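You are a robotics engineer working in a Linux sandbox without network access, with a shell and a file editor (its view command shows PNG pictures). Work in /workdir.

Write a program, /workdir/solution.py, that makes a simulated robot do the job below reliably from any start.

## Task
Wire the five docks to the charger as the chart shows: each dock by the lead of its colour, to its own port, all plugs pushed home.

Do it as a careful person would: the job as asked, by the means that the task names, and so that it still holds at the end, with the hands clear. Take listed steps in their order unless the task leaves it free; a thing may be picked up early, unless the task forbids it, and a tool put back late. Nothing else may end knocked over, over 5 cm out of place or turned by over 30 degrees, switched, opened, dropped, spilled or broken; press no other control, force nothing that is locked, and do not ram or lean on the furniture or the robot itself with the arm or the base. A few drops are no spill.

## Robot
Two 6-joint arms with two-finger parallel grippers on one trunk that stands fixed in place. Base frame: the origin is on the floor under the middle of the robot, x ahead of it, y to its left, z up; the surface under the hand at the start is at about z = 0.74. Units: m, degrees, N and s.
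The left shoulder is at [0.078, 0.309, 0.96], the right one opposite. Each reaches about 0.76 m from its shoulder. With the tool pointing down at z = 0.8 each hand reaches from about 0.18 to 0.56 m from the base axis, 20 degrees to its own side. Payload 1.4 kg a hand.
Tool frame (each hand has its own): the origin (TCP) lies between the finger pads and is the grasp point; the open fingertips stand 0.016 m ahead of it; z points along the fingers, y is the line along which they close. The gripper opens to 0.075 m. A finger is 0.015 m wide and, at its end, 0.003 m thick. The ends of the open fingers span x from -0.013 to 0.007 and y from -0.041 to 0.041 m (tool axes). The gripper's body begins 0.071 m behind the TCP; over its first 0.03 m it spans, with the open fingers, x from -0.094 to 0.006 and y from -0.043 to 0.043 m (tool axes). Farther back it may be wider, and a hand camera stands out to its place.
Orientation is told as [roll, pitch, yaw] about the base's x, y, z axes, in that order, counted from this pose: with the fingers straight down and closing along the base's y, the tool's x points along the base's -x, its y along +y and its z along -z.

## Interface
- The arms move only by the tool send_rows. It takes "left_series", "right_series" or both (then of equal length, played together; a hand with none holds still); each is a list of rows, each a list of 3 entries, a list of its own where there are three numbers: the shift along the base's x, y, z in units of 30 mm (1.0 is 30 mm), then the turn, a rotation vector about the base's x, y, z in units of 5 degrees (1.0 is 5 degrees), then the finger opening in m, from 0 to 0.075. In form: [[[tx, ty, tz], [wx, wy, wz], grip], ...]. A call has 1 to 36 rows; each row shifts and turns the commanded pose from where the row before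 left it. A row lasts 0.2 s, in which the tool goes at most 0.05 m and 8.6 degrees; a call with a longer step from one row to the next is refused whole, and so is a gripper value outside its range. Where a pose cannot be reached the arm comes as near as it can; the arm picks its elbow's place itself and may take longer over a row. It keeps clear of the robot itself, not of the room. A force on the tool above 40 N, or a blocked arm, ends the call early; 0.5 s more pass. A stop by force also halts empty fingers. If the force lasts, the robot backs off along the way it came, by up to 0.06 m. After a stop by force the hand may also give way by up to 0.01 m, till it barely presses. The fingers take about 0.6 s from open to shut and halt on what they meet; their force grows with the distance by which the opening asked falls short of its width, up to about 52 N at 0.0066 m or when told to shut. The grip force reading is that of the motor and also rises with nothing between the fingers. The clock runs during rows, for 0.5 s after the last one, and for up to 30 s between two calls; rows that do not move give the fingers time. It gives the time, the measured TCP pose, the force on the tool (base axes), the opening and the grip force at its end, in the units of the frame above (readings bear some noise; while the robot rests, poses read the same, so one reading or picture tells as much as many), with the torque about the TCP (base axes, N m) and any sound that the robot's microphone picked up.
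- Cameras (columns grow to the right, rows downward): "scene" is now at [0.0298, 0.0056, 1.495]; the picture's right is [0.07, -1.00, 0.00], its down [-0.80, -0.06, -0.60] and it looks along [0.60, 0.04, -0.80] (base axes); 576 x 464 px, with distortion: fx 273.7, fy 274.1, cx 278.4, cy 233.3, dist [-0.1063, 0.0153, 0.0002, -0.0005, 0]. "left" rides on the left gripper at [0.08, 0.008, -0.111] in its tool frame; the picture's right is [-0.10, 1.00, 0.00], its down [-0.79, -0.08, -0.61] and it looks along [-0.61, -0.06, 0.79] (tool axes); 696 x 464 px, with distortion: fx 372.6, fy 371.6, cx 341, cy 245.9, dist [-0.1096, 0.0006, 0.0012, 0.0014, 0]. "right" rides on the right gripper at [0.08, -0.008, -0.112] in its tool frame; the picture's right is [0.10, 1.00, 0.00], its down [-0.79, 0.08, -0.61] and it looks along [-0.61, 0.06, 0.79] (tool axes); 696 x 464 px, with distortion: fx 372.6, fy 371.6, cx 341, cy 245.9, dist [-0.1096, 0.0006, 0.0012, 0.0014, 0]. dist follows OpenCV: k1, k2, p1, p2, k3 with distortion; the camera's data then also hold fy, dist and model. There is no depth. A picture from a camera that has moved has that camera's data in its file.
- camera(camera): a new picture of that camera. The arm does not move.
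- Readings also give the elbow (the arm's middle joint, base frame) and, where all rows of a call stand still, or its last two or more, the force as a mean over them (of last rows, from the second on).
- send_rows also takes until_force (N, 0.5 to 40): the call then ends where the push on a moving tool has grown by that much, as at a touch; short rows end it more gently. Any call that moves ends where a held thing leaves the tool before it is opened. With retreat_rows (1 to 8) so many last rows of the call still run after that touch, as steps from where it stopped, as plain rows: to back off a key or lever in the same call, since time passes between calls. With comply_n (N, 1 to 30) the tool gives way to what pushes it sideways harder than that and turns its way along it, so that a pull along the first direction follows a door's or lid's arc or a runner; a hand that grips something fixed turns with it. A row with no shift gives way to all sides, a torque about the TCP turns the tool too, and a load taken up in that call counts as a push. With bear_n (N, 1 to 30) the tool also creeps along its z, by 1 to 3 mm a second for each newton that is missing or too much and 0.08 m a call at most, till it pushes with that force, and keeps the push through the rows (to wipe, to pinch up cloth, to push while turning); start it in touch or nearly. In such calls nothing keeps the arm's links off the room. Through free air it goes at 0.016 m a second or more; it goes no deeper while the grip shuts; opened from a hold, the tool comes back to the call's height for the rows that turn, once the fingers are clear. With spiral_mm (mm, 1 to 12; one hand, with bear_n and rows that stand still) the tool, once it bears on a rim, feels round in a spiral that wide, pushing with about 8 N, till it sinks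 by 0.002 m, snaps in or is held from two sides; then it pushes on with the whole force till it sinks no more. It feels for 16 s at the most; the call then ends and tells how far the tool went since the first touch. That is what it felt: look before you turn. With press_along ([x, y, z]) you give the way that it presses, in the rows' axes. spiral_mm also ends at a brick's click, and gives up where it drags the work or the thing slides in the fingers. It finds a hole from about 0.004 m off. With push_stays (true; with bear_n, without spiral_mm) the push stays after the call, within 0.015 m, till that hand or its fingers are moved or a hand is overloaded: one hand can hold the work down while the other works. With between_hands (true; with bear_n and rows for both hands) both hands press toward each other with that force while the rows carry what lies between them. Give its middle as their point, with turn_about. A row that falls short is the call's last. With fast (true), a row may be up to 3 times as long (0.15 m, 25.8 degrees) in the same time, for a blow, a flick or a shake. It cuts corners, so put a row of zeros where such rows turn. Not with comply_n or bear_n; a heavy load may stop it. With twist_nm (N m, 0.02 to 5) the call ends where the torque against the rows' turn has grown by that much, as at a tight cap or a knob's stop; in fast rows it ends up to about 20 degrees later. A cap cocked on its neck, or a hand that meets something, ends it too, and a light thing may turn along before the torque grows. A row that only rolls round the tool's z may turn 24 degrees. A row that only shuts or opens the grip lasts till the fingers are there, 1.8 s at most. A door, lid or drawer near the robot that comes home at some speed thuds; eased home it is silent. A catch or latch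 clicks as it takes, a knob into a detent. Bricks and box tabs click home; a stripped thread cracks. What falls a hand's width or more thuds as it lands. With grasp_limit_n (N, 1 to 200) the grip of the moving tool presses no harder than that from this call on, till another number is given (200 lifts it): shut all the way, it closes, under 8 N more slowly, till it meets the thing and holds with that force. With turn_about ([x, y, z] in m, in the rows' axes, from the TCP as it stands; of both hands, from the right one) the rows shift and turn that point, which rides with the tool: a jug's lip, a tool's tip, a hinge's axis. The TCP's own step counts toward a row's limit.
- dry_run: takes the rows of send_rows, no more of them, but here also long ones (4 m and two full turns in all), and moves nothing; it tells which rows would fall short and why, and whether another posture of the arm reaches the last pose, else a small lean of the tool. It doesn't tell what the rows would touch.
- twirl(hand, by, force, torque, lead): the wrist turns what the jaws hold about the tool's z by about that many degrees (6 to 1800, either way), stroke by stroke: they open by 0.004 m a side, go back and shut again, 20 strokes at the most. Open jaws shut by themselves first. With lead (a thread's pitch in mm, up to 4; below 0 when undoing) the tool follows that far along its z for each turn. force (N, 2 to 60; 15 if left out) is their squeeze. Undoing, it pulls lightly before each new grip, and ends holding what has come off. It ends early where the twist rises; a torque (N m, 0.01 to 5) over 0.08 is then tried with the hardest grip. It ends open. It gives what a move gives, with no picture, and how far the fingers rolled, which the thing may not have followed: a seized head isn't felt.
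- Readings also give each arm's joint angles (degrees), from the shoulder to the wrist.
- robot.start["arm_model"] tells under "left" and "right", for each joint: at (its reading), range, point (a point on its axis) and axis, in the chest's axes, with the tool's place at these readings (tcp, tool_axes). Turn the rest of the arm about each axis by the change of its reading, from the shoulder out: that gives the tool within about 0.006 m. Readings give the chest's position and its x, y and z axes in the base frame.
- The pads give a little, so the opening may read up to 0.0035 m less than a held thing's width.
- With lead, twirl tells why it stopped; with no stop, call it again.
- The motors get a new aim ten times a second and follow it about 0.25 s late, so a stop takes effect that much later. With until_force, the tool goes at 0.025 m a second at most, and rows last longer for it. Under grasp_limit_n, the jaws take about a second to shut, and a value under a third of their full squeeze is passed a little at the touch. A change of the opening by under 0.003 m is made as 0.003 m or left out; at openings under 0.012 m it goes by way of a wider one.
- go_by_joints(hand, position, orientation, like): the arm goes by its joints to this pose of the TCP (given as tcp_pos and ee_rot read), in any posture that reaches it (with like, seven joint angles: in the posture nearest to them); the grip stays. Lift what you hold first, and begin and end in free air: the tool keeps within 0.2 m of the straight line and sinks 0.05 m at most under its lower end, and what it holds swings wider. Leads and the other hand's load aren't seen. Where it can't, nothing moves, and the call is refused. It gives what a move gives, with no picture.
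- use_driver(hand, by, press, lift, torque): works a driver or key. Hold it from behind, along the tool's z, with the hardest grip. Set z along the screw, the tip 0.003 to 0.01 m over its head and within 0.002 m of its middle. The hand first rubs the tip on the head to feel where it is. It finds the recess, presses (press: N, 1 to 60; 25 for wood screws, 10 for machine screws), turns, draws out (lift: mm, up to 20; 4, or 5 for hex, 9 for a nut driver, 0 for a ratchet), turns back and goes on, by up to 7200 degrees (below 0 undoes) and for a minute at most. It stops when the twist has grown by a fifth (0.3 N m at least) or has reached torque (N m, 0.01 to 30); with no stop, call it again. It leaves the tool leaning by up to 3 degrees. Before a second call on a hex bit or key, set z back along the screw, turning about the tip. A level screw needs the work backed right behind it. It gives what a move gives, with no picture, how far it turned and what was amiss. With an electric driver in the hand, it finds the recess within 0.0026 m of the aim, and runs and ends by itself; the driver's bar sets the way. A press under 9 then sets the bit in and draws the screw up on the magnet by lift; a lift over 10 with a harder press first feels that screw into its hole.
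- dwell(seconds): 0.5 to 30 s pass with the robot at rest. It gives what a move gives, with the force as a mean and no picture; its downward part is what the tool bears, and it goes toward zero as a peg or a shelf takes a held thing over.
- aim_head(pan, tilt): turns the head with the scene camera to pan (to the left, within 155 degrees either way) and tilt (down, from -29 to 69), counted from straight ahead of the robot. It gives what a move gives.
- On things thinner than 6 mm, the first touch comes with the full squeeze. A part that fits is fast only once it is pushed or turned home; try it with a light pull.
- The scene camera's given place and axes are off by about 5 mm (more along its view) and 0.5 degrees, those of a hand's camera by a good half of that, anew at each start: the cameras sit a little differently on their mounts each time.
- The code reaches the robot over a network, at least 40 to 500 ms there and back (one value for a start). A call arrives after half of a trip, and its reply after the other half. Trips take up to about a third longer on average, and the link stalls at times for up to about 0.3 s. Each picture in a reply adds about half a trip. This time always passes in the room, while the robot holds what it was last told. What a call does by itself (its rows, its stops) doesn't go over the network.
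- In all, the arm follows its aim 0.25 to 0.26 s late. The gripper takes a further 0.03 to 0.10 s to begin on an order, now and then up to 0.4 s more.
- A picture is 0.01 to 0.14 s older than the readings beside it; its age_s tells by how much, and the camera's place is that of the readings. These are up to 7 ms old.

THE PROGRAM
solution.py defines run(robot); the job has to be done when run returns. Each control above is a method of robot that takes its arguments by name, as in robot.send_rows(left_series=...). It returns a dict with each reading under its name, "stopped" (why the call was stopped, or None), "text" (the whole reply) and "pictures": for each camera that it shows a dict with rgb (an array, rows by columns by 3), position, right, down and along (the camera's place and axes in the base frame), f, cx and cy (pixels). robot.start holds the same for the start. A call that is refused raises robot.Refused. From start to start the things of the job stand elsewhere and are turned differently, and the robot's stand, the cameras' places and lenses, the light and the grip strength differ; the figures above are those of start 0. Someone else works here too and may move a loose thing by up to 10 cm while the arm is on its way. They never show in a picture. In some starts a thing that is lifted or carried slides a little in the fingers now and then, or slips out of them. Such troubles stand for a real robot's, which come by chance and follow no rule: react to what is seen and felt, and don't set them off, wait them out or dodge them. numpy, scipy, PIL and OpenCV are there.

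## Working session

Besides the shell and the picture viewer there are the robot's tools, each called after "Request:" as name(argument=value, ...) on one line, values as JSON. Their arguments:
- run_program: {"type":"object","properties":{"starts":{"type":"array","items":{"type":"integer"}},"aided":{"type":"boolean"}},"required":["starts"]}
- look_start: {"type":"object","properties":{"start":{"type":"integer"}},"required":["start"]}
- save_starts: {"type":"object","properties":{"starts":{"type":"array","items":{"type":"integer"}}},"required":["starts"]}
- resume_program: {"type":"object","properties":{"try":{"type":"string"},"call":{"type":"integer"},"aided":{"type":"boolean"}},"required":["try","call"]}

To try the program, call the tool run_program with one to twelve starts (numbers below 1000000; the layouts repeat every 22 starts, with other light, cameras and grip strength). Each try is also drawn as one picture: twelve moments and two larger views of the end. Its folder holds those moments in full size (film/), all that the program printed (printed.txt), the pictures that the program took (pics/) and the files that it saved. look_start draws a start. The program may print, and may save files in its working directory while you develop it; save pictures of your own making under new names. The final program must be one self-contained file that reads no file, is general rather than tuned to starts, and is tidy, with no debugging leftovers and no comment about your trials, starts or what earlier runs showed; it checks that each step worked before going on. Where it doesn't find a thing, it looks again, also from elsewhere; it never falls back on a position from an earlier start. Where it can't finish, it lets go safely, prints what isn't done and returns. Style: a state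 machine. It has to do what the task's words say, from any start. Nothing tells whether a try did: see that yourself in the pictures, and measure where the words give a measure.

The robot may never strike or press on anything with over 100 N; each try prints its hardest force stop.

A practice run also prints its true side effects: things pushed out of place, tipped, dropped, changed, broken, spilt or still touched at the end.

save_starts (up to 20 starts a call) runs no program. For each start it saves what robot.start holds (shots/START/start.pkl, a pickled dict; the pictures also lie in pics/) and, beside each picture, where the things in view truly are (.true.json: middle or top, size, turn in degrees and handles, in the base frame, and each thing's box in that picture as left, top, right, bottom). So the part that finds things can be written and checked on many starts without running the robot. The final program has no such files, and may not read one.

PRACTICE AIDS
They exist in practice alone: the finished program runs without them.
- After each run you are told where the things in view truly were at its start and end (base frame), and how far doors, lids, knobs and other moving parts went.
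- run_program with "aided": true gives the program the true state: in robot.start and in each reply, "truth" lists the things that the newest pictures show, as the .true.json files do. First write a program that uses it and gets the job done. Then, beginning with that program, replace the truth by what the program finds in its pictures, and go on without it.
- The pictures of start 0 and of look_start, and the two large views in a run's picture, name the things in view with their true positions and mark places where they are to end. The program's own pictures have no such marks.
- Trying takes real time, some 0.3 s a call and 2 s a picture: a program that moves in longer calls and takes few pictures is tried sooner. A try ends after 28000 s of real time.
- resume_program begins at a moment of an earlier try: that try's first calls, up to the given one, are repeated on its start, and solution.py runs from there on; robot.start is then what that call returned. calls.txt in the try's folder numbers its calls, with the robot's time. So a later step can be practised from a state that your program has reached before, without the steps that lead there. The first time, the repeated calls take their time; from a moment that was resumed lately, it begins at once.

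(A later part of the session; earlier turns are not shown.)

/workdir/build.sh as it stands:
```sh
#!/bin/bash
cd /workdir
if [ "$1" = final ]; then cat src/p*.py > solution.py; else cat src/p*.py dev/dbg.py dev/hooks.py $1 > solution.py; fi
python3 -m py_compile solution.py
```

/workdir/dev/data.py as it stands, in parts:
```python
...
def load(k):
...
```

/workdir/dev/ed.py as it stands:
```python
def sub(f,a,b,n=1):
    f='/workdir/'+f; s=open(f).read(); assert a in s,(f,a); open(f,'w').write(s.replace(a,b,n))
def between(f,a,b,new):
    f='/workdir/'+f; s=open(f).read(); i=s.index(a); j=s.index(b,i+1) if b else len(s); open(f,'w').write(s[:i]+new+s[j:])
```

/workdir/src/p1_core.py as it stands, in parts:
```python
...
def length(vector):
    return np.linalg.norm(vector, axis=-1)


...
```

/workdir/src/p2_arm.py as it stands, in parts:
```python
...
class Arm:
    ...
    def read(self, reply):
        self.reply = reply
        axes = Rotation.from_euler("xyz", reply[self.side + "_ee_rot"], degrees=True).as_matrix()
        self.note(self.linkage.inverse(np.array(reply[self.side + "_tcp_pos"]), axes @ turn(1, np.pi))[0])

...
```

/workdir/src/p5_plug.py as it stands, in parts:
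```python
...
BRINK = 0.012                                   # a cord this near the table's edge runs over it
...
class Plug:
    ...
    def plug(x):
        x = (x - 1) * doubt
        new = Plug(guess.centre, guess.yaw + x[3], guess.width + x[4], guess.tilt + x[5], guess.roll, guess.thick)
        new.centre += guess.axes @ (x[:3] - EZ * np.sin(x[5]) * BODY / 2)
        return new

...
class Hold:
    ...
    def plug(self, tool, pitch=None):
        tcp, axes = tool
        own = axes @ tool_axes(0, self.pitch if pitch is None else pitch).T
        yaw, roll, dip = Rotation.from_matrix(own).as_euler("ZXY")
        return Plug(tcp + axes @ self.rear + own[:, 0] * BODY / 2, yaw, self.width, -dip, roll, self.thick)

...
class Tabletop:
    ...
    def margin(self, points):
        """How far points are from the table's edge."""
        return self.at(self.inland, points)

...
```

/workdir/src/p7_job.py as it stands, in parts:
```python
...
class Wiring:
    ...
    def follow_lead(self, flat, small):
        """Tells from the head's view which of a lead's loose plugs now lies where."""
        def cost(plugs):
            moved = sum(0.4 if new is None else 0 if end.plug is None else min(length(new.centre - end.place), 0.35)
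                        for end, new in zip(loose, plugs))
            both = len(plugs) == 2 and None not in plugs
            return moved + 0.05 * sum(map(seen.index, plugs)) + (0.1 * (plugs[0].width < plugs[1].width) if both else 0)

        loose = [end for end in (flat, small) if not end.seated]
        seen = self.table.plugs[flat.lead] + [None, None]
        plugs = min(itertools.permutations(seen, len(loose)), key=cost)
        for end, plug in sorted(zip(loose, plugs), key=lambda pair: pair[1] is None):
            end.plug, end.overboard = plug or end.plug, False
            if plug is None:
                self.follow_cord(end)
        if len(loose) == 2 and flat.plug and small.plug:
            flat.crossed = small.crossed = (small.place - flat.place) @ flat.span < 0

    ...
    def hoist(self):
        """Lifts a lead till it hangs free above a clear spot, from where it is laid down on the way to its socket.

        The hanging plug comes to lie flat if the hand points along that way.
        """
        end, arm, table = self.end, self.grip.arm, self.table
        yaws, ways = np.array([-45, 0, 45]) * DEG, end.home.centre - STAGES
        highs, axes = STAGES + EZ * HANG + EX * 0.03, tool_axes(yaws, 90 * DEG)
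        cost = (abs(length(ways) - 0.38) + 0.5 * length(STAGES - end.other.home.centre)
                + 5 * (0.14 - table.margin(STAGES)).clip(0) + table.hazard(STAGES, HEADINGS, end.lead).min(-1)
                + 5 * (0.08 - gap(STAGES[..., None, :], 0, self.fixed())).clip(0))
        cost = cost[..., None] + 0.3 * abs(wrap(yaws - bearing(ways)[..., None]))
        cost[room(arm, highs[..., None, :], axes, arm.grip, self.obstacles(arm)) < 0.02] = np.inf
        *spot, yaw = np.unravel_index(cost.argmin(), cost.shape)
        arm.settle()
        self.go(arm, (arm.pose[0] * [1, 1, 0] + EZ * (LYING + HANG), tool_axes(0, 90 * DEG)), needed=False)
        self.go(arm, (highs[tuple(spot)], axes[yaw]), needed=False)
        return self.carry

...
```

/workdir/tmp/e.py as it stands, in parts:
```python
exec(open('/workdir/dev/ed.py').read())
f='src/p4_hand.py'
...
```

```bash
cd /workdir && cat src/p6_plan.py && cat tmp/t2.py && cat dev/x13.py
```

```text
# ----------------------------------------------------------------------------
# Room to move: clearances, routes, grips and places to set a plug down.
# ----------------------------------------------------------------------------

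PUSH_PITCH = 43 * DEG                           # keeps the hand off both the table and the socket's face
PITCH_RANGE = np.array([35, 53]) * DEG
MOST_LEAN = 38 * DEG                            # how far the hand can roll with a plug on the table
PUSH_REACH = 0.38                               # an arm pushes badly farther to the side of its shoulder
HOVER = 0.055
SPREAD = 0.012                                  # how much wider than a thing the fingers open
LEASH = 0.43                                    # how far apart the ends of a cord may be taken
CRUISE = TABLE + 0.085                          # takes the fingers over the cords of seated plugs
STAGES = np.stack(np.meshgrid(np.arange(0.21, 0.62, 0.015), np.arange(-0.72, 0.721, 0.03), [LYING],
                              indexing="ij"), -1)[:, :, 0]
HEADINGS = np.arange(-180, 180, 15) * DEG
FINGER_SECTIONS = [(.002, .012, .003), (-.010, .007, .005), (.002, -.004, .009), (-.020, -.008, .010),
                   (-.002, -.025, .017), (-.035, -.025, .017), (-.005, -.05, .024), (-.035, -.05, .024),
                   (-.06, -.055, .024)]         # tool x, tool z, thickness
PALM = ([(x, y, -.086, .017) for x in (-.079, -.044, -.009) for y in (-.04, -.014, .014, .04)]
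        + [(x, y, z, .007) for x in (-.087, -.001) for y in (-.05, .05) for z in (-.078, -.094)]
        + [(-.044, 0, -.125, .035), (-.044, 0, -.166, .04), (.08, 0, -.111, .022), (.04, 0, -.115, .012)])
TRUNK = np.array([[[-.3, -.48, 0], [.17, .48, .852]], [[-.1, -.06, 0], [.08, .06, 1.6]],
                  [[0, .23, 0], [.135, .38, 1.0]], [[0, -.38, 0], [.135, -.23, 1.0]]])


def hand_spheres(opening):
    fingers = [(x, side * (opening + t) / 2, z, t / 2) for x, z, t in FINGER_SECTIONS for side in (-1, 1)]
    spheres = np.array(fingers + PALM)
    return spheres[:, :3], spheres[:, 3]


def gap(points, radii, boxes):
    """The least distance between any of some spheres (last but one axis) and some boxes."""
    least = np.full(points.shape[:-2], np.inf)
    for low, high in boxes:
        outside = np.maximum(np.maximum(low - points, points - high), 0)
        least = np.minimum(least, (length(outside) - radii).min(-1))
    return least


def box(point, low, high):
    return np.array([point + low, point + high])


def fixture_boxes(feet):
    """Boxes round the charger, the docks, what stands in them, the chart and all past the table's ends."""
    *docks, charger = feet
    boxes = [box(charger, -CHARGER * [0, .5, 0], CHARGER * [1, .5, 1]),
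             box(charger, [0.02, -0.12, 0], [0.07, 0.12, 0.004]),
             box(charger, [0.075, -0.6, 0], [0.4, 0.6, 0.35]),
             box(charger, [-0.5, -1, 0], [0.2, -0.81, 1]), box(charger, [-0.5, 0.84, 0], [0.2, 1, 0.35])]
    for foot in docks:
        boxes += [box(foot, -DOCK * [0, .5, 0], DOCK * [1, .5, 1]),
                  box(foot, [0.022, -0.025, 0], [0.072, 0.025, 0.245]),
                  box(foot, [-0.02, -0.01, 0], [0, 0.01, 0.009])]
    return boxes


def room(arm, tcp, axes, opening, boxes):
    """Clearance of the hand and forearm at true poses; below zero also where out of reach."""
    tcp, axes = np.broadcast_arrays(tcp[..., None], axes)
    shape, tcp, axes = tcp.shape[:-2], tcp[..., 0].reshape(-1, 3), axes.reshape(-1, 3, 3)
    q, margin = arm.joints_for(tcp, axes)
    result, fine = np.full(len(q), -1.0), margin > 2.5 * DEG
    centres, radii = hand_spheres(opening)
    read_tcp, read_axes, joints, hinges = arm.linkage.forward(q[fine])
    hand = tcp[fine, None] + centres @ np.swapaxes(axes[fine], 1, 2)
    forearm = joints[:, None, 3] + np.array([0, .2, .4])[:, None] * (joints[:, None, 2] - joints[:, None, 3])
    motor = joints[:, None, 4] - 0.065 * hinges[:, None, 4]
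    own = gap(read_tcp[:, None] + centres @ np.swapaxes(read_axes, 1, 2), radii, TRUNK)
    result[fine] = np.min([gap(hand, radii, boxes), gap(forearm, 0.05, boxes), gap(motor, 0.04, boxes),
                           np.where(own > 0, own + 0.012, -1),
                           (hand[..., 2] - radii)[:, -len(PALM):].min(1) - TABLE], 0)
    return result.reshape(shape)


def by_joints(arm, poses):
    """Rows through some poses with the joints moving evenly between them."""
    knots = np.array([arm.linkage.inverse(p - arm.model[SHIFT], a)[0] for p, a in poses])
    spans = [max(abs(b - a).max() / (6 * DEG), 1e-6) for a, b in zip(knots, knots[1:])]
    spans = np.r_[0, np.cumsum(np.maximum(spans, length(np.diff([p for p, _ in poses], axis=0)) / 0.03))]
    total = spans[-1]
    marks = np.r_[np.linspace(0, total, int(total) + 3)[1:-1], total - np.array([.3, .08, 0]) * min(total / 2, 1)]
    tcp, axes, _, _ = arm.linkage.forward(np.stack([np.interp(marks, spans, q) for q in knots.T], -1))
    return tcp + arm.model[SHIFT], axes


def route(arm, goal, boxes, anchor=None, cruise=CRUISE):
    """Rows to a pose that keep clear of all, and within a cord's length of its anchor; or None."""
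    start = arm.pose
    ends = [room(arm, *pose, arm.grip, boxes) for pose in (start, goal)]
    if ends[1] < 0:
        return None
    lifts = [EZ * up - EX * back for up in (0, 0.045, 0.09, 0.16, 0.24) for back in (0, 0.04, 0.09)]
    ways = sorted(itertools.product(lifts, repeat=2), key=lambda pair: length(pair[0]) + length(pair[1]))
    middle = np.array([0.33, (start[0][1] + goal[0][1]) / 2, 0.96]), tool_axes(0, 0)
    for wanted, detour, (rise, fall) in itertools.product((0.022, 0.008), ([], [middle]), ways):
        poses = [start, (start[0] + rise, start[1]), *detour, (goal[0] + fall, goal[1]), goal]
        for tcp, axes in (arm.sweep(poses, 0.03, 6.5 * DEG), by_joints(arm, poses)):
            way_out, way_in = length(tcp - start[0]), length(tcp - goal[0])
            needed = np.minimum(wanted, np.minimum(ends[0] + way_out / 4, ends[1] + way_in / 4) - 0.003)
            floor = np.minimum(cruise, np.minimum(start[0][2] + way_out * 0.6, goal[0][2] + way_in * 0.6)) - 0.004
            taut = anchor is not None and length(tcp - anchor).max() > 0.01 + max(
                LEASH, length(start[0] - anchor), length(goal[0] - anchor))
            if ((tcp[:, 2] >= floor).all() and not taut
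                    and arm.joints_for(tcp, axes)[1].min() > 0.6 * DEG
                    and abs(np.diff(arm.joints_for(tcp, axes)[0], axis=0)).max(initial=0) < 30 * DEG
                    and (room(arm, tcp, axes, arm.grip, boxes) >= needed).all()):
                return tcp, axes
    return None


class Grip:
    """A way to hold a lying plug by its sides: from behind or (flipped) from its tip."""

    def __init__(self, arm, pitch, roll=0.0, flipped=False):
        self.arm, self.pitch, self.roll, self.flipped = arm, pitch, roll, flipped
        self.steep = pitch < PITCH_RANGE[0]
        self.can_push = not self.steep and not flipped

    def pose(self, centre, yaw, tilt=0.0):
        """The tool's pose; a steep grip takes the plug's upper part, above any cord beside it."""
        frame = turn(2, yaw + np.pi * self.flipped) @ turn(0, self.roll) @ turn(1, tilt if self.flipped else -tilt)
        axes = frame @ tool_axes(0, self.pitch)
        behind, low = 0.007 - 0.005 * self.pitch / PUSH_PITCH, 0.001 if self.steep or self.roll else 0.003
        return centre - frame @ [behind, 0, low] - axes @ FINGERTIP, axes

    def room(self, centre, yaw, boxes, opening=0.03, tilt=0.0):
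        tcp, axes = self.pose(centre, yaw, tilt)
        return np.minimum(*(room(self.arm, tcp + EZ * up, axes, opening, boxes) for up in (0, HOVER)))

    def tipping(self, stage, sense, boxes):
        """The pose that tips a plug over from its side, and the way out from it; None without room."""
        tcp, axes = self.pose(stage.centre, stage.yaw)
        roll = spin(stage.axes[:, 0] * sense * 55 * DEG)
        tcp, axes, away = stage.centre + EZ * 0.003 + roll @ (tcp - stage.centre), roll @ axes, roll[:, 2]
        clear = room(self.arm, tcp + np.array([0 * EZ, EZ * 0.04, away * HOVER]), axes, 0.03, boxes).min() > 0.004
        return (tcp, axes, away) if clear else None

    def winding(self, centre, yaw):
        """The hand's yaw, counted on past a half turn as the arm's joints add up to it."""
        base = bearing(centre - self.arm.linkage.base)
        return base + wrap(yaw + np.pi * self.flipped - base)


class Planner:
    """Chooses grips, and places on the table to set a plug down."""

    def __init__(self, arms, fixtures):
        self.arms, self.fixtures, self.maps = arms, fixtures, {}

    def open_grips(self, plug, boxes, roll=0.0):
        """The grips with room at a plug, the plainer ones first; failing those, grips that lean aside.

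        The grips for pushing have the given roll.
        """
        plain = ([(pitch * DEG, roll) for pitch in (43, 38, 48)] + [(pitch * DEG, 0) for pitch in (0, 15, 28, -12)])
        leaning = [(pitch * DEG, side * 18 * DEG) for pitch in (0, 15, 28) for side in (-1, 1)]
        for choices in (plain, leaning):
            grips = [Grip(arm, *angles, flipped) for flipped in (False, True) for angles in choices
                     for arm in self.arms if not (flipped and angles[1] == roll != 0)]
            grips = [grip for grip in grips if grip.room(plug.centre, plug.yaw, boxes, plug.width + SPREAD) > 0.004]
            if grips:
                break
        return grips

    def reach(self, grip):
        """At which stages and headings a grip has room."""
        key = grip.arm, grip.pitch, grip.roll
        if key not in self.maps:
            self.maps[key] = np.stack([Grip(*key).room(STAGES, yaw, self.fixtures) for yaw in HEADINGS], -1) > 0.008
        return np.roll(self.maps[key], len(HEADINGS) // 2 * grip.flipped, -1)

    def pushers(self, home):
        """The arms that can push a plug home there."""
        def fit(arm):
            return min(room(arm, *Grip(arm, pitch).pose(home.centre - EX * back, 0), 0.03, self.fixtures)
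                       for pitch in PUSH_PITCH + np.array([-4, 4]) * DEG for back in (0, 0.022))
        near = [arm for arm in self.arms if abs(arm.linkage.base[1] - home.centre[1]) < PUSH_REACH]
        return [arm for arm in near if fit(arm) > 0] or [max(self.arms, key=fit)]

    def readiness(self, home, roll):
        """How surely a plug at each stage and heading can be taken in a grip for pushing it home."""
        return np.max([ndimage.uniform_filter(self.reach(Grip(arm, PUSH_PITCH, roll)) * 1.0, (3, 3, 5),
                                              mode=("constant", "constant", "wrap")) for arm in self.pushers(home)], 0)

    def cheapest(self, grips, plug, anchor, cost, boxes, tip_sense=0):
        """The grip and the stage with the least cost, given one for each stage and heading; or None.

        A cord that is bent far round from its other end, the anchor, springs back or loops.
        """
        options, chord = [], bearing(plug.centre - anchor)
        unturned = wrap(plug.yaw - chord) - wrap(bearing(STAGES - anchor) - chord)[..., None]
        for grip in grips:
            turns = grip.winding(STAGES[..., None, :], HEADINGS) - grip.winding(plug.centre, plug.yaw)
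            bend = abs(unturned + turns)
            total = cost + 0.04 * abs(turns) + 0.05 * (bend + abs(grip.pitch)) + 3 * (bend - 100 * DEG).clip(0)
            total = np.where(self.reach(grip) & (abs(turns) < 170 * DEG), total, np.inf)
            for at in zip(*np.unravel_index(np.argsort(total, None)[:200], total.shape)):
                stage = Plug(STAGES[at[:2]], HEADINGS[at[2]], plug.width)
                if (np.isfinite(total[at]) and grip.room(stage.centre, stage.yaw, boxes) > 0.006
                        and (not tip_sense or grip.tipping(stage, tip_sense, boxes))):
                    options.append((total[at], grip, stage))
                    break
        return min(options, key=lambda option: option[0])[1:] if options else None
exec(open('/workdir/dev/data.py').read())
from multiprocessing import Pool
def job(f):
    run=f.split('/')[-2]; out=[]
    try:
        D=pickle.load(open(f,'rb'))
        if 'eyes' not in D or 'colours' in D['eyes']['head']: return out
        eye=Eye.__new__(Eye); eye.__dict__.update(D['eyes']['head'])
        for r in D['log']:
            if r['what']!='head' or 'all' not in r: continue
            v=View.__new__(View); v.__dict__.update(r['view']); v.rgb=cv2.imdecode(v.rgb,1)
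            T=Tabletop(v,eye,r['boxes'])
            for k,name in enumerate(PALETTE):
                cord=T.cord(k); m=T.margin(cord)
                if not len(cord) or m.min()>=BRINK: continue
                rim=cord[m<0.03]; zs=[r['all'][f'{name} {kind} plug']['centre'][2] for kind in('flat','small') if f'{name} {kind} plug' in r['all']]
                out.append((run,r['n'],name,round(float(m.min()),3),round(float(length(np.ptp(rim,axis=0))),3),[round(float(T.margin(p.centre)),2) for p in T.plugs[k]],zs,cord[m.argmin()][:2].round(2).tolist()))
    except Exception as e: print(run,repr(e))
    return out
if __name__=='__main__':
    fs=[f for f in sorted(glob.glob('/workdir/runs/*/log.pkl')) if int(f.split('/')[-2][:3])>=60]
    print(len(fs))
    with Pool(os.cpu_count()) as p: R=sum(p.map(job,fs,1),[])
    pickle.dump(R,open('/workdir/tmp/brink.pkl','wb')); print(len(R))

class Throw(Dev):
    """drops a charger plug over the front edge once its dock end is seated"""
    thrown=False
    def take_next(self):
        seed=int(abs(self.robot.start['left_tcp_pos'][1])*1e4)%7
        name=['Rf','Yf','Pf','Rf','Yf','Bf','Gf'][seed]
        v=next(e for e in self.ends if nm(e)==name)
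        if self.thrown and v.seated: say('RESCUED',name); return None
        if not self.thrown and v.other.seated and not v.seated:
            self.thrown=True; self.end=v; self.towing=False; say('THROW',name)
            if self.locate().__name__!='plan': say('NOTHROW'); return None
            edge=0.283+self.S[0,0]-0.485
            for grip in [g for g in self.planner.open_grips(v.plug,self.fixed()) if g.steep]:
                spots=[(np.array([edge-out,v.other.socket.point[1]+dy*np.sign(v.other.span[1]),TABLE+0.03]),yaw)
                       for out in (0.04,0.025,0.01) for dy in (0.15,0.22,0.08,0.3) for yaw in v.plug.yaw+np.array([0,30,-30,60,-60])*DEG]
                spots=[s for s in spots if length(s[0]-v.other.place)<0.42 and grip.room(*s,self.fixed())>0.004]
                if spots: break
            else: say('NOTHROW'); return None
            self.stage=True; self.take(grip,v.plug); self.lift()
            self.go(grip.arm,grip.pose(*spots[0])); self.taken=None
            grip.arm.set_grip(0.04); grip.arm.rise(0.05); grip.arm.settle(); say('THROWN',spots[0])
            v.fumbles=0
            return self.choose
        return Dev.take_next(self)
def run(robot):
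    Throw(Rec(robot)).run()
```

```bash
cd /workdir && sed -n '/^class Tabletop/,/^class /p' src/p5_plug.py; grep -n BRINK src/*.py | head -3; python3 - <<'E'
import pickle
R=pickle.load(open('tmp/brink.pkl','rb'))
last=None
for r in R:
    key=(r[0],r[2],r[3]>-1,tuple(round(z,1) for z in r[6]),r[7])
    if key!=last: print(r)
    last=key
E
```

```text
class Tabletop:
    """The head's view of the table: its extent, where the leads run and their loose plugs."""

    def __init__(self, view, eye, hiding):
        free = np.ones(view.rgb.shape[:2], np.uint8)
        for low, high in hiding:
            corners = view.project((low + high) / 2 + SIGNS * (high - low) / 2)
            cv2.fillConvexPoly(free, cv2.convexHull(corners.round().astype(np.int32)), 0)
        points = MAP + EZ * LYING
        top, free = view.sample(view.rgb, points, cv2.INTER_CUBIC), view.sample(free, points, cv2.INTER_NEAREST)
        hue, lit = tint(blur(top, 1.5)) - eye.white - eye.ground, top.sum(-1) > 120
        (_, surely), (part, surface) = (largest_part(plain & lit) for plain in (length(hue) < 0.08, bare(hue)))
        surface[:first_row(surely)] = 0
        surface[:, :first_row(part.T)] = surface[:, len(part.T) - first_row(part.T[::-1]):] = 0
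        self.inland = cv2.distanceTransform(np.pad(surface, 1), cv2.DIST_L2, 3)[1:-1, 1:-1] * CELL
        self.shares = ((eye.shares(top) - 0.15) / 0.85).clip(0, 1) * (surface * free)[..., None]
        self.plugs = [self.find_plugs(share) for share in np.moveaxis(self.shares, -1, 0)]

    def cord(self, lead):
        """Points of the table where a lead shows."""
        parts = blobs(self.shares[..., lead] > 0.2, 25)
        return np.vstack([np.empty((0, 3))] + [MAP[part[:, 1], part[:, 0]] + EZ * LYING for part in parts])

    def free_end(self, lead, last_place, other_end):
        """Where a plug that does not show is: past the table's edge, covered in its place or at its cord's end."""
        cord = self.cord(lead)
        brink = cord[self.margin(cord) < BRINK]
        if not len(cord) or (not len(brink) and last_place is not None and length(cord - last_place).min() < 0.04):
            return None
        points = brink if len(brink) else cord
        return points[length(points - other_end).argmax()]

    @staticmethod
    def at(image, points):
        cells = ((points - MAP[0, 0])[..., :2] / CELL).round().astype(int).clip(0, np.array(MAP.shape[:2]) - 1)
        return image[tuple(np.moveaxis(cells, -1, 0))]

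    def margin(self, points):
        """How far points are from the table's edge."""
        return self.at(self.inland, points)

    def run_out(self, point, direction):
        """How far a plug may slide from a point before it nears the table's edge."""
        ahead = np.arange(0, 0.4, 0.01)
        return ahead[np.argmax(np.r_[self.margin(point + np.outer(ahead[:-1], direction)) < 0.03, True])]

    def hazard(self, points, headings, lead):
        """For points and headings of a lead, a cost for being near another lead or the table's edge."""
        others = np.delete(self.shares, lead, -1).max(-1) < 0.3
        clear = cv2.distanceTransform(others.astype(np.uint8), cv2.DIST_L2, 3) * CELL
        middles, rears, tails = (points[..., None, :] - back * turn(2, headings)[..., 0] for back in (0, 0.015, 0.08))
        return (5 * (0.035 - self.at(clear, middles)).clip(0) + 5 * (0.025 - self.at(clear, rears)).clip(0)
                + 20 * (0.055 - self.margin(middles)).clip(0) + 20 * (0.03 - self.margin(tails)).clip(0))

    @staticmethod
    def find_plugs(share):
        found = []
        for at in peaks(blur(share, 2.2), 0.6, 14, 3):
            centre = MAP[tuple(at)]
            for _ in range(3):
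                weight = share * (length(MAP - centre) < 0.017)
                centre = np.average(MAP.reshape(-1, 3), 0, weight.ravel())
            near = length(MAP - centre) < 0.05
            offsets, weight = MAP[near] - centre, share[near]
            yaws = np.arange(0, 360, 5) * DEG
            x, y, _ = np.moveaxis(offsets @ turn(2, yaws), -1, 0)
            body = (abs(x) < BODY / 2 + 0.002) & (abs(y) < 0.008)
            tail = (x < -BODY / 2) & (x > -0.035) & (abs(y) < 0.005)
            best = ((body + tail * 1.0 - (x > BODY / 2 + 0.003)) @ weight).argmax()
            width = weight @ ((abs(x[best]) < 0.01) & (abs(y[best]) < 0.016)) * CELL ** 2 / 0.02
            found.append(Plug(centre + EZ * LYING, yaws[best], width))
        return found
src/p5_plug.py:12:BRINK = 0.012                                   # a cord this near the table's edge runs over it
src/p5_plug.py:322:        brink = cord[self.margin(cord) < BRINK]
src/p7_job.py:245:            end.overboard = self.table.margin(point) < BRINK
('060_start242', 118, 'yellow', 0.008, 0.162, [0.05], [0.745, 0.774], [0.29, -0.19])
('060_start242', 265, 'blue', 0.002, 0.164, [0.14, 0.13], [0.746, 0.748], [0.27, 0.32])
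('060_start242', 265, 'yellow', 0.002, 0.962, [], [0.774, 0.774], [0.27, -0.39])
('060_start242', 297, 'blue', 0.002, 0.123, [0.13], [0.746, 0.774], [0.28, 0.48])
('060_start242', 344, 'green', 0.002, 0.198, [0.08], [0.745, 0.774], [0.28, 0.49])
('060_start253', 285, 'blue', 0.002, 0.102, [0.14], [0.748, 0.774], [0.28, 0.39])
('060_start253', 285, 'green', 0.002, 0.23, [0.08, 0.05], [0.745, 0.745], [0.28, 0.35])
('060_start253', 321, 'green', 0.002, 0.23, [0.08, 0.05], [0.745, 0.745], [0.28, 0.41])
('060_start253', 344, 'green', 0.002, 0.19, [0.08], [0.745, 0.774], [0.28, 0.48])
('060_start255', 267, 'blue', 0.002, 0.106, [0.14], [0.748, 0.774], [0.23, 0.38])
('060_start255', 267, 'green', 0.002, 0.234, [0.07, 0.05], [0.745, 0.745], [0.23, 0.34])
('060_start255', 326, 'green', 0.002, 0.212, [0.07], [0.745, 0.774], [0.23, 0.5])
('060_start263', 328, 'green', 0.002, 0.206, [0.08], [0.745, 0.774], [0.19, 0.49])
('061_start302', 57, 'yellow', 0.002, 0.06, [0.08, 0.18], [0.745, 0.745], [0.28, 0.45])
('061_start303', 63, 'yellow', 0.002, 0.054, [0.1, 0.1], [0.745, 0.745], [0.22, 0.22])
('067_start103', 308, 'blue', 0.002, 0.127, [0.13], [0.745, 0.774], [0.23, 0.46])
('067_start103', 308, 'green', 0.006, 0.327, [0.07, 0.05], [0.746, 0.746], [0.23, 0.34])
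('067_start103', 341, 'green', 0.004, 0.335, [0.07, 0.05], [0.745, 0.746], [0.23, 0.58])
('067_start103', 364, 'green', 0.004, 0.206, [0.07], [0.745, 0.774], [0.24, 0.59])
('067_start494', 316, 'blue', 0.002, 0.125, [0.06], [0.746, 0.774], [0.27, 0.44])
('067_start494', 316, 'yellow', 0.002, 0.972, [], [0.774, 0.774], [0.27, -0.42])
('067_start494', 361, 'green', 0.002, 0.192, [0.08], [0.745, 0.774], [0.28, 0.44])
('072_start510', 378, 'green', 0.002, 0.186, [0.05], [0.745, 0.774], [0.19, 0.5])
('072_start511', 283, 'blue', 0.002, 0.123, [0.12], [0.746, 0.774], [0.28, 0.49])
('072_start511', 283, 'green', 0.002, 0.267, [0.08, 0.06], [0.745, 0.745], [0.28, 0.33])
('072_start511', 307, 'green', 0.002, 0.285, [0.08, 0.06], [0.745, 0.745], [0.29, 0.32])
('072_start511', 339, 'green', 0.002, 0.204, [0.07], [0.745, 0.773], [0.29, 0.49])
('075_start551', 211, 'yellow', 0.002, 0.287, [0.03], [0.745, 0.774], [0.24, -0.23])
('075_start551', 329, 'green', 0.002, 0.194, [0.07], [0.746, 0.774], [0.24, 0.46])
('075_start554', 103, 'yellow', 0.002, 0.17, [0.14], [0.746, 0.773], [0.19, -0.29])
('075_start554', 157, 'yellow', 0.002, 0.172, [0.15], [0.746, 0.773], [0.19, -0.24])
('075_start554', 220, 'yellow', 0.002, 0.17, [0.14], [0.746, 0.773], [0.19, -0.26])
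('075_start554', 317, 'blue', 0.002, 0.162, [0.06], [0.746, 0.774], [0.19, 0.51])
('075_start554', 371, 'green', 0.002, 0.282, [0.01], [0.745, 0.773], [0.19, 0.49])
('075_start554', 386, 'green', 0.002, 0.194, [0.09], [0.745, 0.773], [0.19, 0.48])
('075_start555', 279, 'blue', 0.002, 0.123, [0.12], [0.746, 0.774], [0.29, 0.37])
('075_start555', 327, 'green', 0.002, 0.198, [0.06], [0.745, 0.774], [0.29, 0.5])
('075_start569', 298, 'blue', 0.006, 0.118, [0.14], [0.745, 0.774], [0.29, 0.43])
('075_start569', 298, 'green', 0.002, 0.385, [0.07, 0.03], [0.745, 0.745], [0.28, 0.32])
('075_start569', 325, 'green', 0.002, 0.395, [0.07, 0.03], [0.745, 0.746], [0.28, 0.22])
('075_start569', 349, 'green', 0.002, 0.21, [0.07], [0.746, 0.774], [0.28, 0.48])
('076_start527', 300, 'blue', 0.002, 0.029, [], [0.606, 0.773], [0.31, 0.66])
('076_start527', 300, 'green', 0.002, 0.031, [0.07], [0.669, 0.745], [0.29, 0.66])
('076_start527', 318, 'blue', 0.002, 0.029, [], [0.604, 0.774], [0.31, 0.66])
('077_start578', 293, 'blue', 0.002, 0.104, [0.12], [0.745, 0.774], [0.23, 0.49])
('077_start578', 293, 'green', 0.002, 0.323, [0.07, 0.04], [0.745, 0.745], [0.23, 0.38])
('077_start578', 320, 'green', 0.002, 0.327, [0.07, 0.04], [0.745, 0.745], [0.23, 0.36])
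('077_start578', 344, 'green', 0.002, 0.208, [0.07], [0.745, 0.774], [0.23, 0.54])
('077_start581', 169, 'green', 0.011, 0.38, [0.06, 0.04], [0.745, 0.745], [0.2, 0.45])
('077_start581', 283, 'blue', 0.006, 0.122, [0.13], [0.745, 0.774], [0.19, 0.5])
('077_start581', 283, 'green', 0.002, 0.401, [0.06, 0.04], [0.745, 0.745], [0.19, 0.38])
('077_start581', 308, 'green', 0.002, 0.411, [0.06, 0.04], [0.745, 0.745], [0.19, 0.37])
('077_start581', 347, 'green', 0.002, 0.202, [0.06], [0.746, 0.774], [0.19, 0.52])
('077_start582', 342, 'green', 0.002, 0.028, [], [0.731, 0.773], [0.36, 0.6])
('077_start582', 356, 'green', 0.002, 0.31, [0.04], [0.745, 0.774], [0.28, 0.39])
('078_start599', 288, 'blue', 0.002, 0.125, [0.13], [0.746, 0.774], [0.28, 0.48])
('078_start599', 339, 'green', 0.002, 0.186, [0.06], [0.745, 0.774], [0.28, 0.49])
('078_start602', 151, 'green', 0.002, 0.158, [0.08, 0.08], [0.745, 0.745], [0.23, 0.44])
('078_start602', 300, 'blue', 0.002, 0.11, [0.08], [0.746, 0.774], [0.23, 0.58])
('078_start602', 344, 'green', 0.002, 0.172, [0.06], [0.746, 0.774], [0.23, 0.58])
('080_start409', 122, 'yellow', 0.002, 0.037, [], [0.433, 0.774], [0.23, -0.37])
('080_start409', 213, 'red', 0.002, 0.17, [0.1], [0.745, 0.774], [0.23, -0.33])
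('080_start413', 162, 'pink', 0.004, 0.035, [], [0.557, 0.774], [0.23, -0.01])
('080_start413', 193, 'pink', 0.002, 0.036, [0.09], [0.548, 0.774], [0.23, -0.01])
('080_start413', 208, 'pink', 0.004, 0.034, [0.09], [0.548, 0.774], [0.23, -0.02])
('080_start413', 259, 'pink', 0.004, 0.028, [], [0.667, 0.774], [0.23, 0.13])
('080_start413', 316, 'pink', 0.002, 0.032, [], [0.571, 0.774], [0.23, -0.06])
('080_start414', 142, 'yellow', 0.002, 0.034, [], [0.436, 0.774], [0.28, -0.27])
('081_start404', 411, 'yellow', 0.002, 0.131, [0.14], [0.745, 0.774], [0.24, -0.16])
('081_start404', 471, 'blue', 0.002, 0.138, [0.05], [0.745, 0.774], [0.23, 0.62])
('081_start404', 557, 'green', 0.002, 0.034, [], [0.445, 0.774], [0.24, 0.4])
('081_start404', 769, 'green', 0.011, 0.102, [0.14, 0.09], [0.749, 0.754], [0.25, 0.25])
('081_start404', 792, 'green', 0.008, 0.12, [0.13, 0.08], [0.749, 0.753], [0.24, 0.19])
('081_start404', 830, 'green', 0.008, 0.122, [0.11, 0.08], [0.749, 0.754], [0.24, 0.15])
('081_start404', 844, 'green', 0.002, 0.112, [0.1, 0.12], [0.748, 0.753], [0.24, 0.11])
('081_start404', 915, 'green', 0.002, 0.104, [0.13, 0.13], [0.748, 0.753], [0.24, 0.09])
('081_start404', 943, 'green', 0.002, 0.106, [0.1, 0.13], [0.752, 0.753], [0.24, 0.22])
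('081_start404', 986, 'green', 0.004, 0.084, [0.17, 0.13], [0.749, 0.753], [0.24, 0.16])
('081_start404', 1109, 'green', 0.008, 0.102, [0.06, 0.12], [0.749, 0.746], [0.24, -0.1])
('081_start408', 146, 'pink', 0.002, 0.03, [0.08], [0.514, 0.774], [0.24, -0.1])
('081_start408', 302, 'pink', 0.002, 0.092, [0.13, 0.08, 0.08], [0.746, 0.774], [0.24, -0.18])
('081_start410', 99, 'red', 0.002, 0.037, [], [0.448, 0.774], [0.28, -0.49])
('081_start410', 182, 'pink', 0.008, 0.108, [0.12, 0.11], [0.746, 0.774], [0.29, -0.15])
('081_start410', 399, 'red', 0.002, 0.135, [0.15], [0.75, 0.774], [0.28, -0.46])
('081_start410', 415, 'red', 0.002, 0.139, [0.15], [0.75, 0.774], [0.28, -0.55])
('081_start410', 431, 'red', 0.002, 0.155, [0.03], [0.745, 0.774], [0.28, -0.56])
('081_start413', 160, 'pink', 0.004, 0.034, [0.12], [0.549, 0.773], [0.23, -0.02])
('081_start413', 177, 'pink', 0.002, 0.034, [0.12], [0.549, 0.773], [0.23, -0.01])
('081_start413', 194, 'pink', 0.006, 0.033, [0.13], [0.549, 0.774], [0.24, -0.03])
('081_start413', 211, 'pink', 0.004, 0.027, [0.13, 0.14], [0.683, 0.774], [0.23, 0.14])
('081_start415', 99, 'red', 0.002, 0.037, [], [0.453, 0.774], [0.29, -0.42])
('081_start415', 223, 'blue', 0.002, 0.341, [0.13, 0.04], [0.746, 0.746], [0.28, 0.37])
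('081_start415', 223, 'yellow', 0.002, 0.376, [0.09], [0.745, 0.774], [0.28, -0.39])
('081_start415', 246, 'blue', 0.002, 0.339, [0.13, 0.04], [0.746, 0.746], [0.28, 0.37])
('081_start415', 246, 'yellow', 0.002, 0.942, [], [0.774, 0.774], [0.28, -0.39])
('081_start415', 268, 'blue', 0.002, 0.341, [0.13, 0.04], [0.746, 0.746], [0.28, 0.37])
('081_start415', 268, 'yellow', 0.002, 0.376, [], [0.774, 0.774], [0.28, -0.39])
('081_start415', 449, 'blue', 0.002, 0.119, [0.12], [0.746, 0.774], [0.28, 0.48])
('081_start415', 497, 'green', 0.002, 0.196, [0.07], [0.745, 0.774], [0.29, 0.5])
('081_start416', 96, 'green', 0.002, 0.186, [0.05, 0.04], [0.745, 0.745], [0.28, 0.12])
('081_start416', 128, 'green', 0.002, 0.188, [0.04, 0.05], [0.745, 0.745], [0.28, 0.11])
('081_start416', 141, 'green', 0.002, 0.19, [0.04, 0.05], [0.745, 0.745], [0.28, 0.12])
('081_start416', 141, 'yellow', 0.002, 0.033, [], [0.434, 0.774], [0.28, -0.28])
('081_start416', 179, 'green', 0.002, 0.19, [0.04, 0.05], [0.745, 0.745], [0.28, 0.12])
('081_start416', 179, 'yellow', 0.002, 0.135, [0.12], [0.747, 0.774], [0.28, -0.16])
('081_start416', 186, 'green', 0.002, 0.19, [0.04, 0.05], [0.745, 0.745], [0.28, 0.12])
('081_start416', 186, 'yellow', 0.002, 0.135, [0.12], [0.747, 0.774], [0.28, -0.16])
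('081_start416', 260, 'green', 0.002, 0.188, [0.04, 0.05], [0.745, 0.745], [0.28, 0.12])
('081_start416', 260, 'yellow', 0.002, 0.135, [0.12], [0.747, 0.774], [0.28, -0.16])
('081_start416', 305, 'green', 0.002, 0.188, [0.04, 0.05], [0.745, 0.745], [0.28, 0.12])
('081_start416', 305, 'yellow', 0.002, 0.135, [0.12], [0.747, 0.774], [0.28, -0.16])
('081_start418', 99, 'red', 0.002, 0.033, [], [0.433, 0.774], [0.28, -0.46])
```

```bash
cd /workdir && python3 - <<'E'
exec(open('dev/ed.py').read())
sub('src/p5_plug.py','''    def free_end(self, lead, last_place, other_end):''','''    def runs_over(self, lead):
        """Whether a cord runs straight over the table's edge, as it does when its plug hangs there."""
        cord = self.cord(lead)
        rim = cord[self.margin(cord) < 0.03]
        return ((self.margin(rim) < BRINK).any() and length(np.ptp(rim, axis=0)) < 0.045
                and all(self.margin(plug.centre) > 0.03 for plug in self.plugs[lead]))

    def free_end(self, lead, last_place, other_end):''')
sub('src/p7_job.py','''        seen = self.table.plugs[flat.lead] + [None, None]
''','''        seen = self.table.plugs[flat.lead]
        seen = (seen[:len(loose) - 1] if self.table.runs_over(flat.lead) else seen) + [None, None]
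''')
sub('src/p7_job.py','''        cost = (abs(length(ways) - 0.38) + 0.5''','''        cost = (3 * abs(length(ways) - 0.38) + 0.5''')
E
sed -n '/^def peaks/,/^def /p' src/p*.py; awk 'length>120' src/*.py; ./build.sh dev/x13.py
```

```text
def peaks(score, floor, spacing, most):
    """Indices of the highest local maxima, each at least a spacing from the others."""
    score, found = score.copy(), []
    while len(found) < most and score.max() > floor:
        at = np.array(np.unravel_index(score.argmax(), score.shape))
        found.append(at)
        low, high = np.maximum(at - spacing, 0), at + spacing + 1
        score[low[0]:high[0], low[1]:high[1]] = -np.inf
    return found


def table_tint(*views):
```

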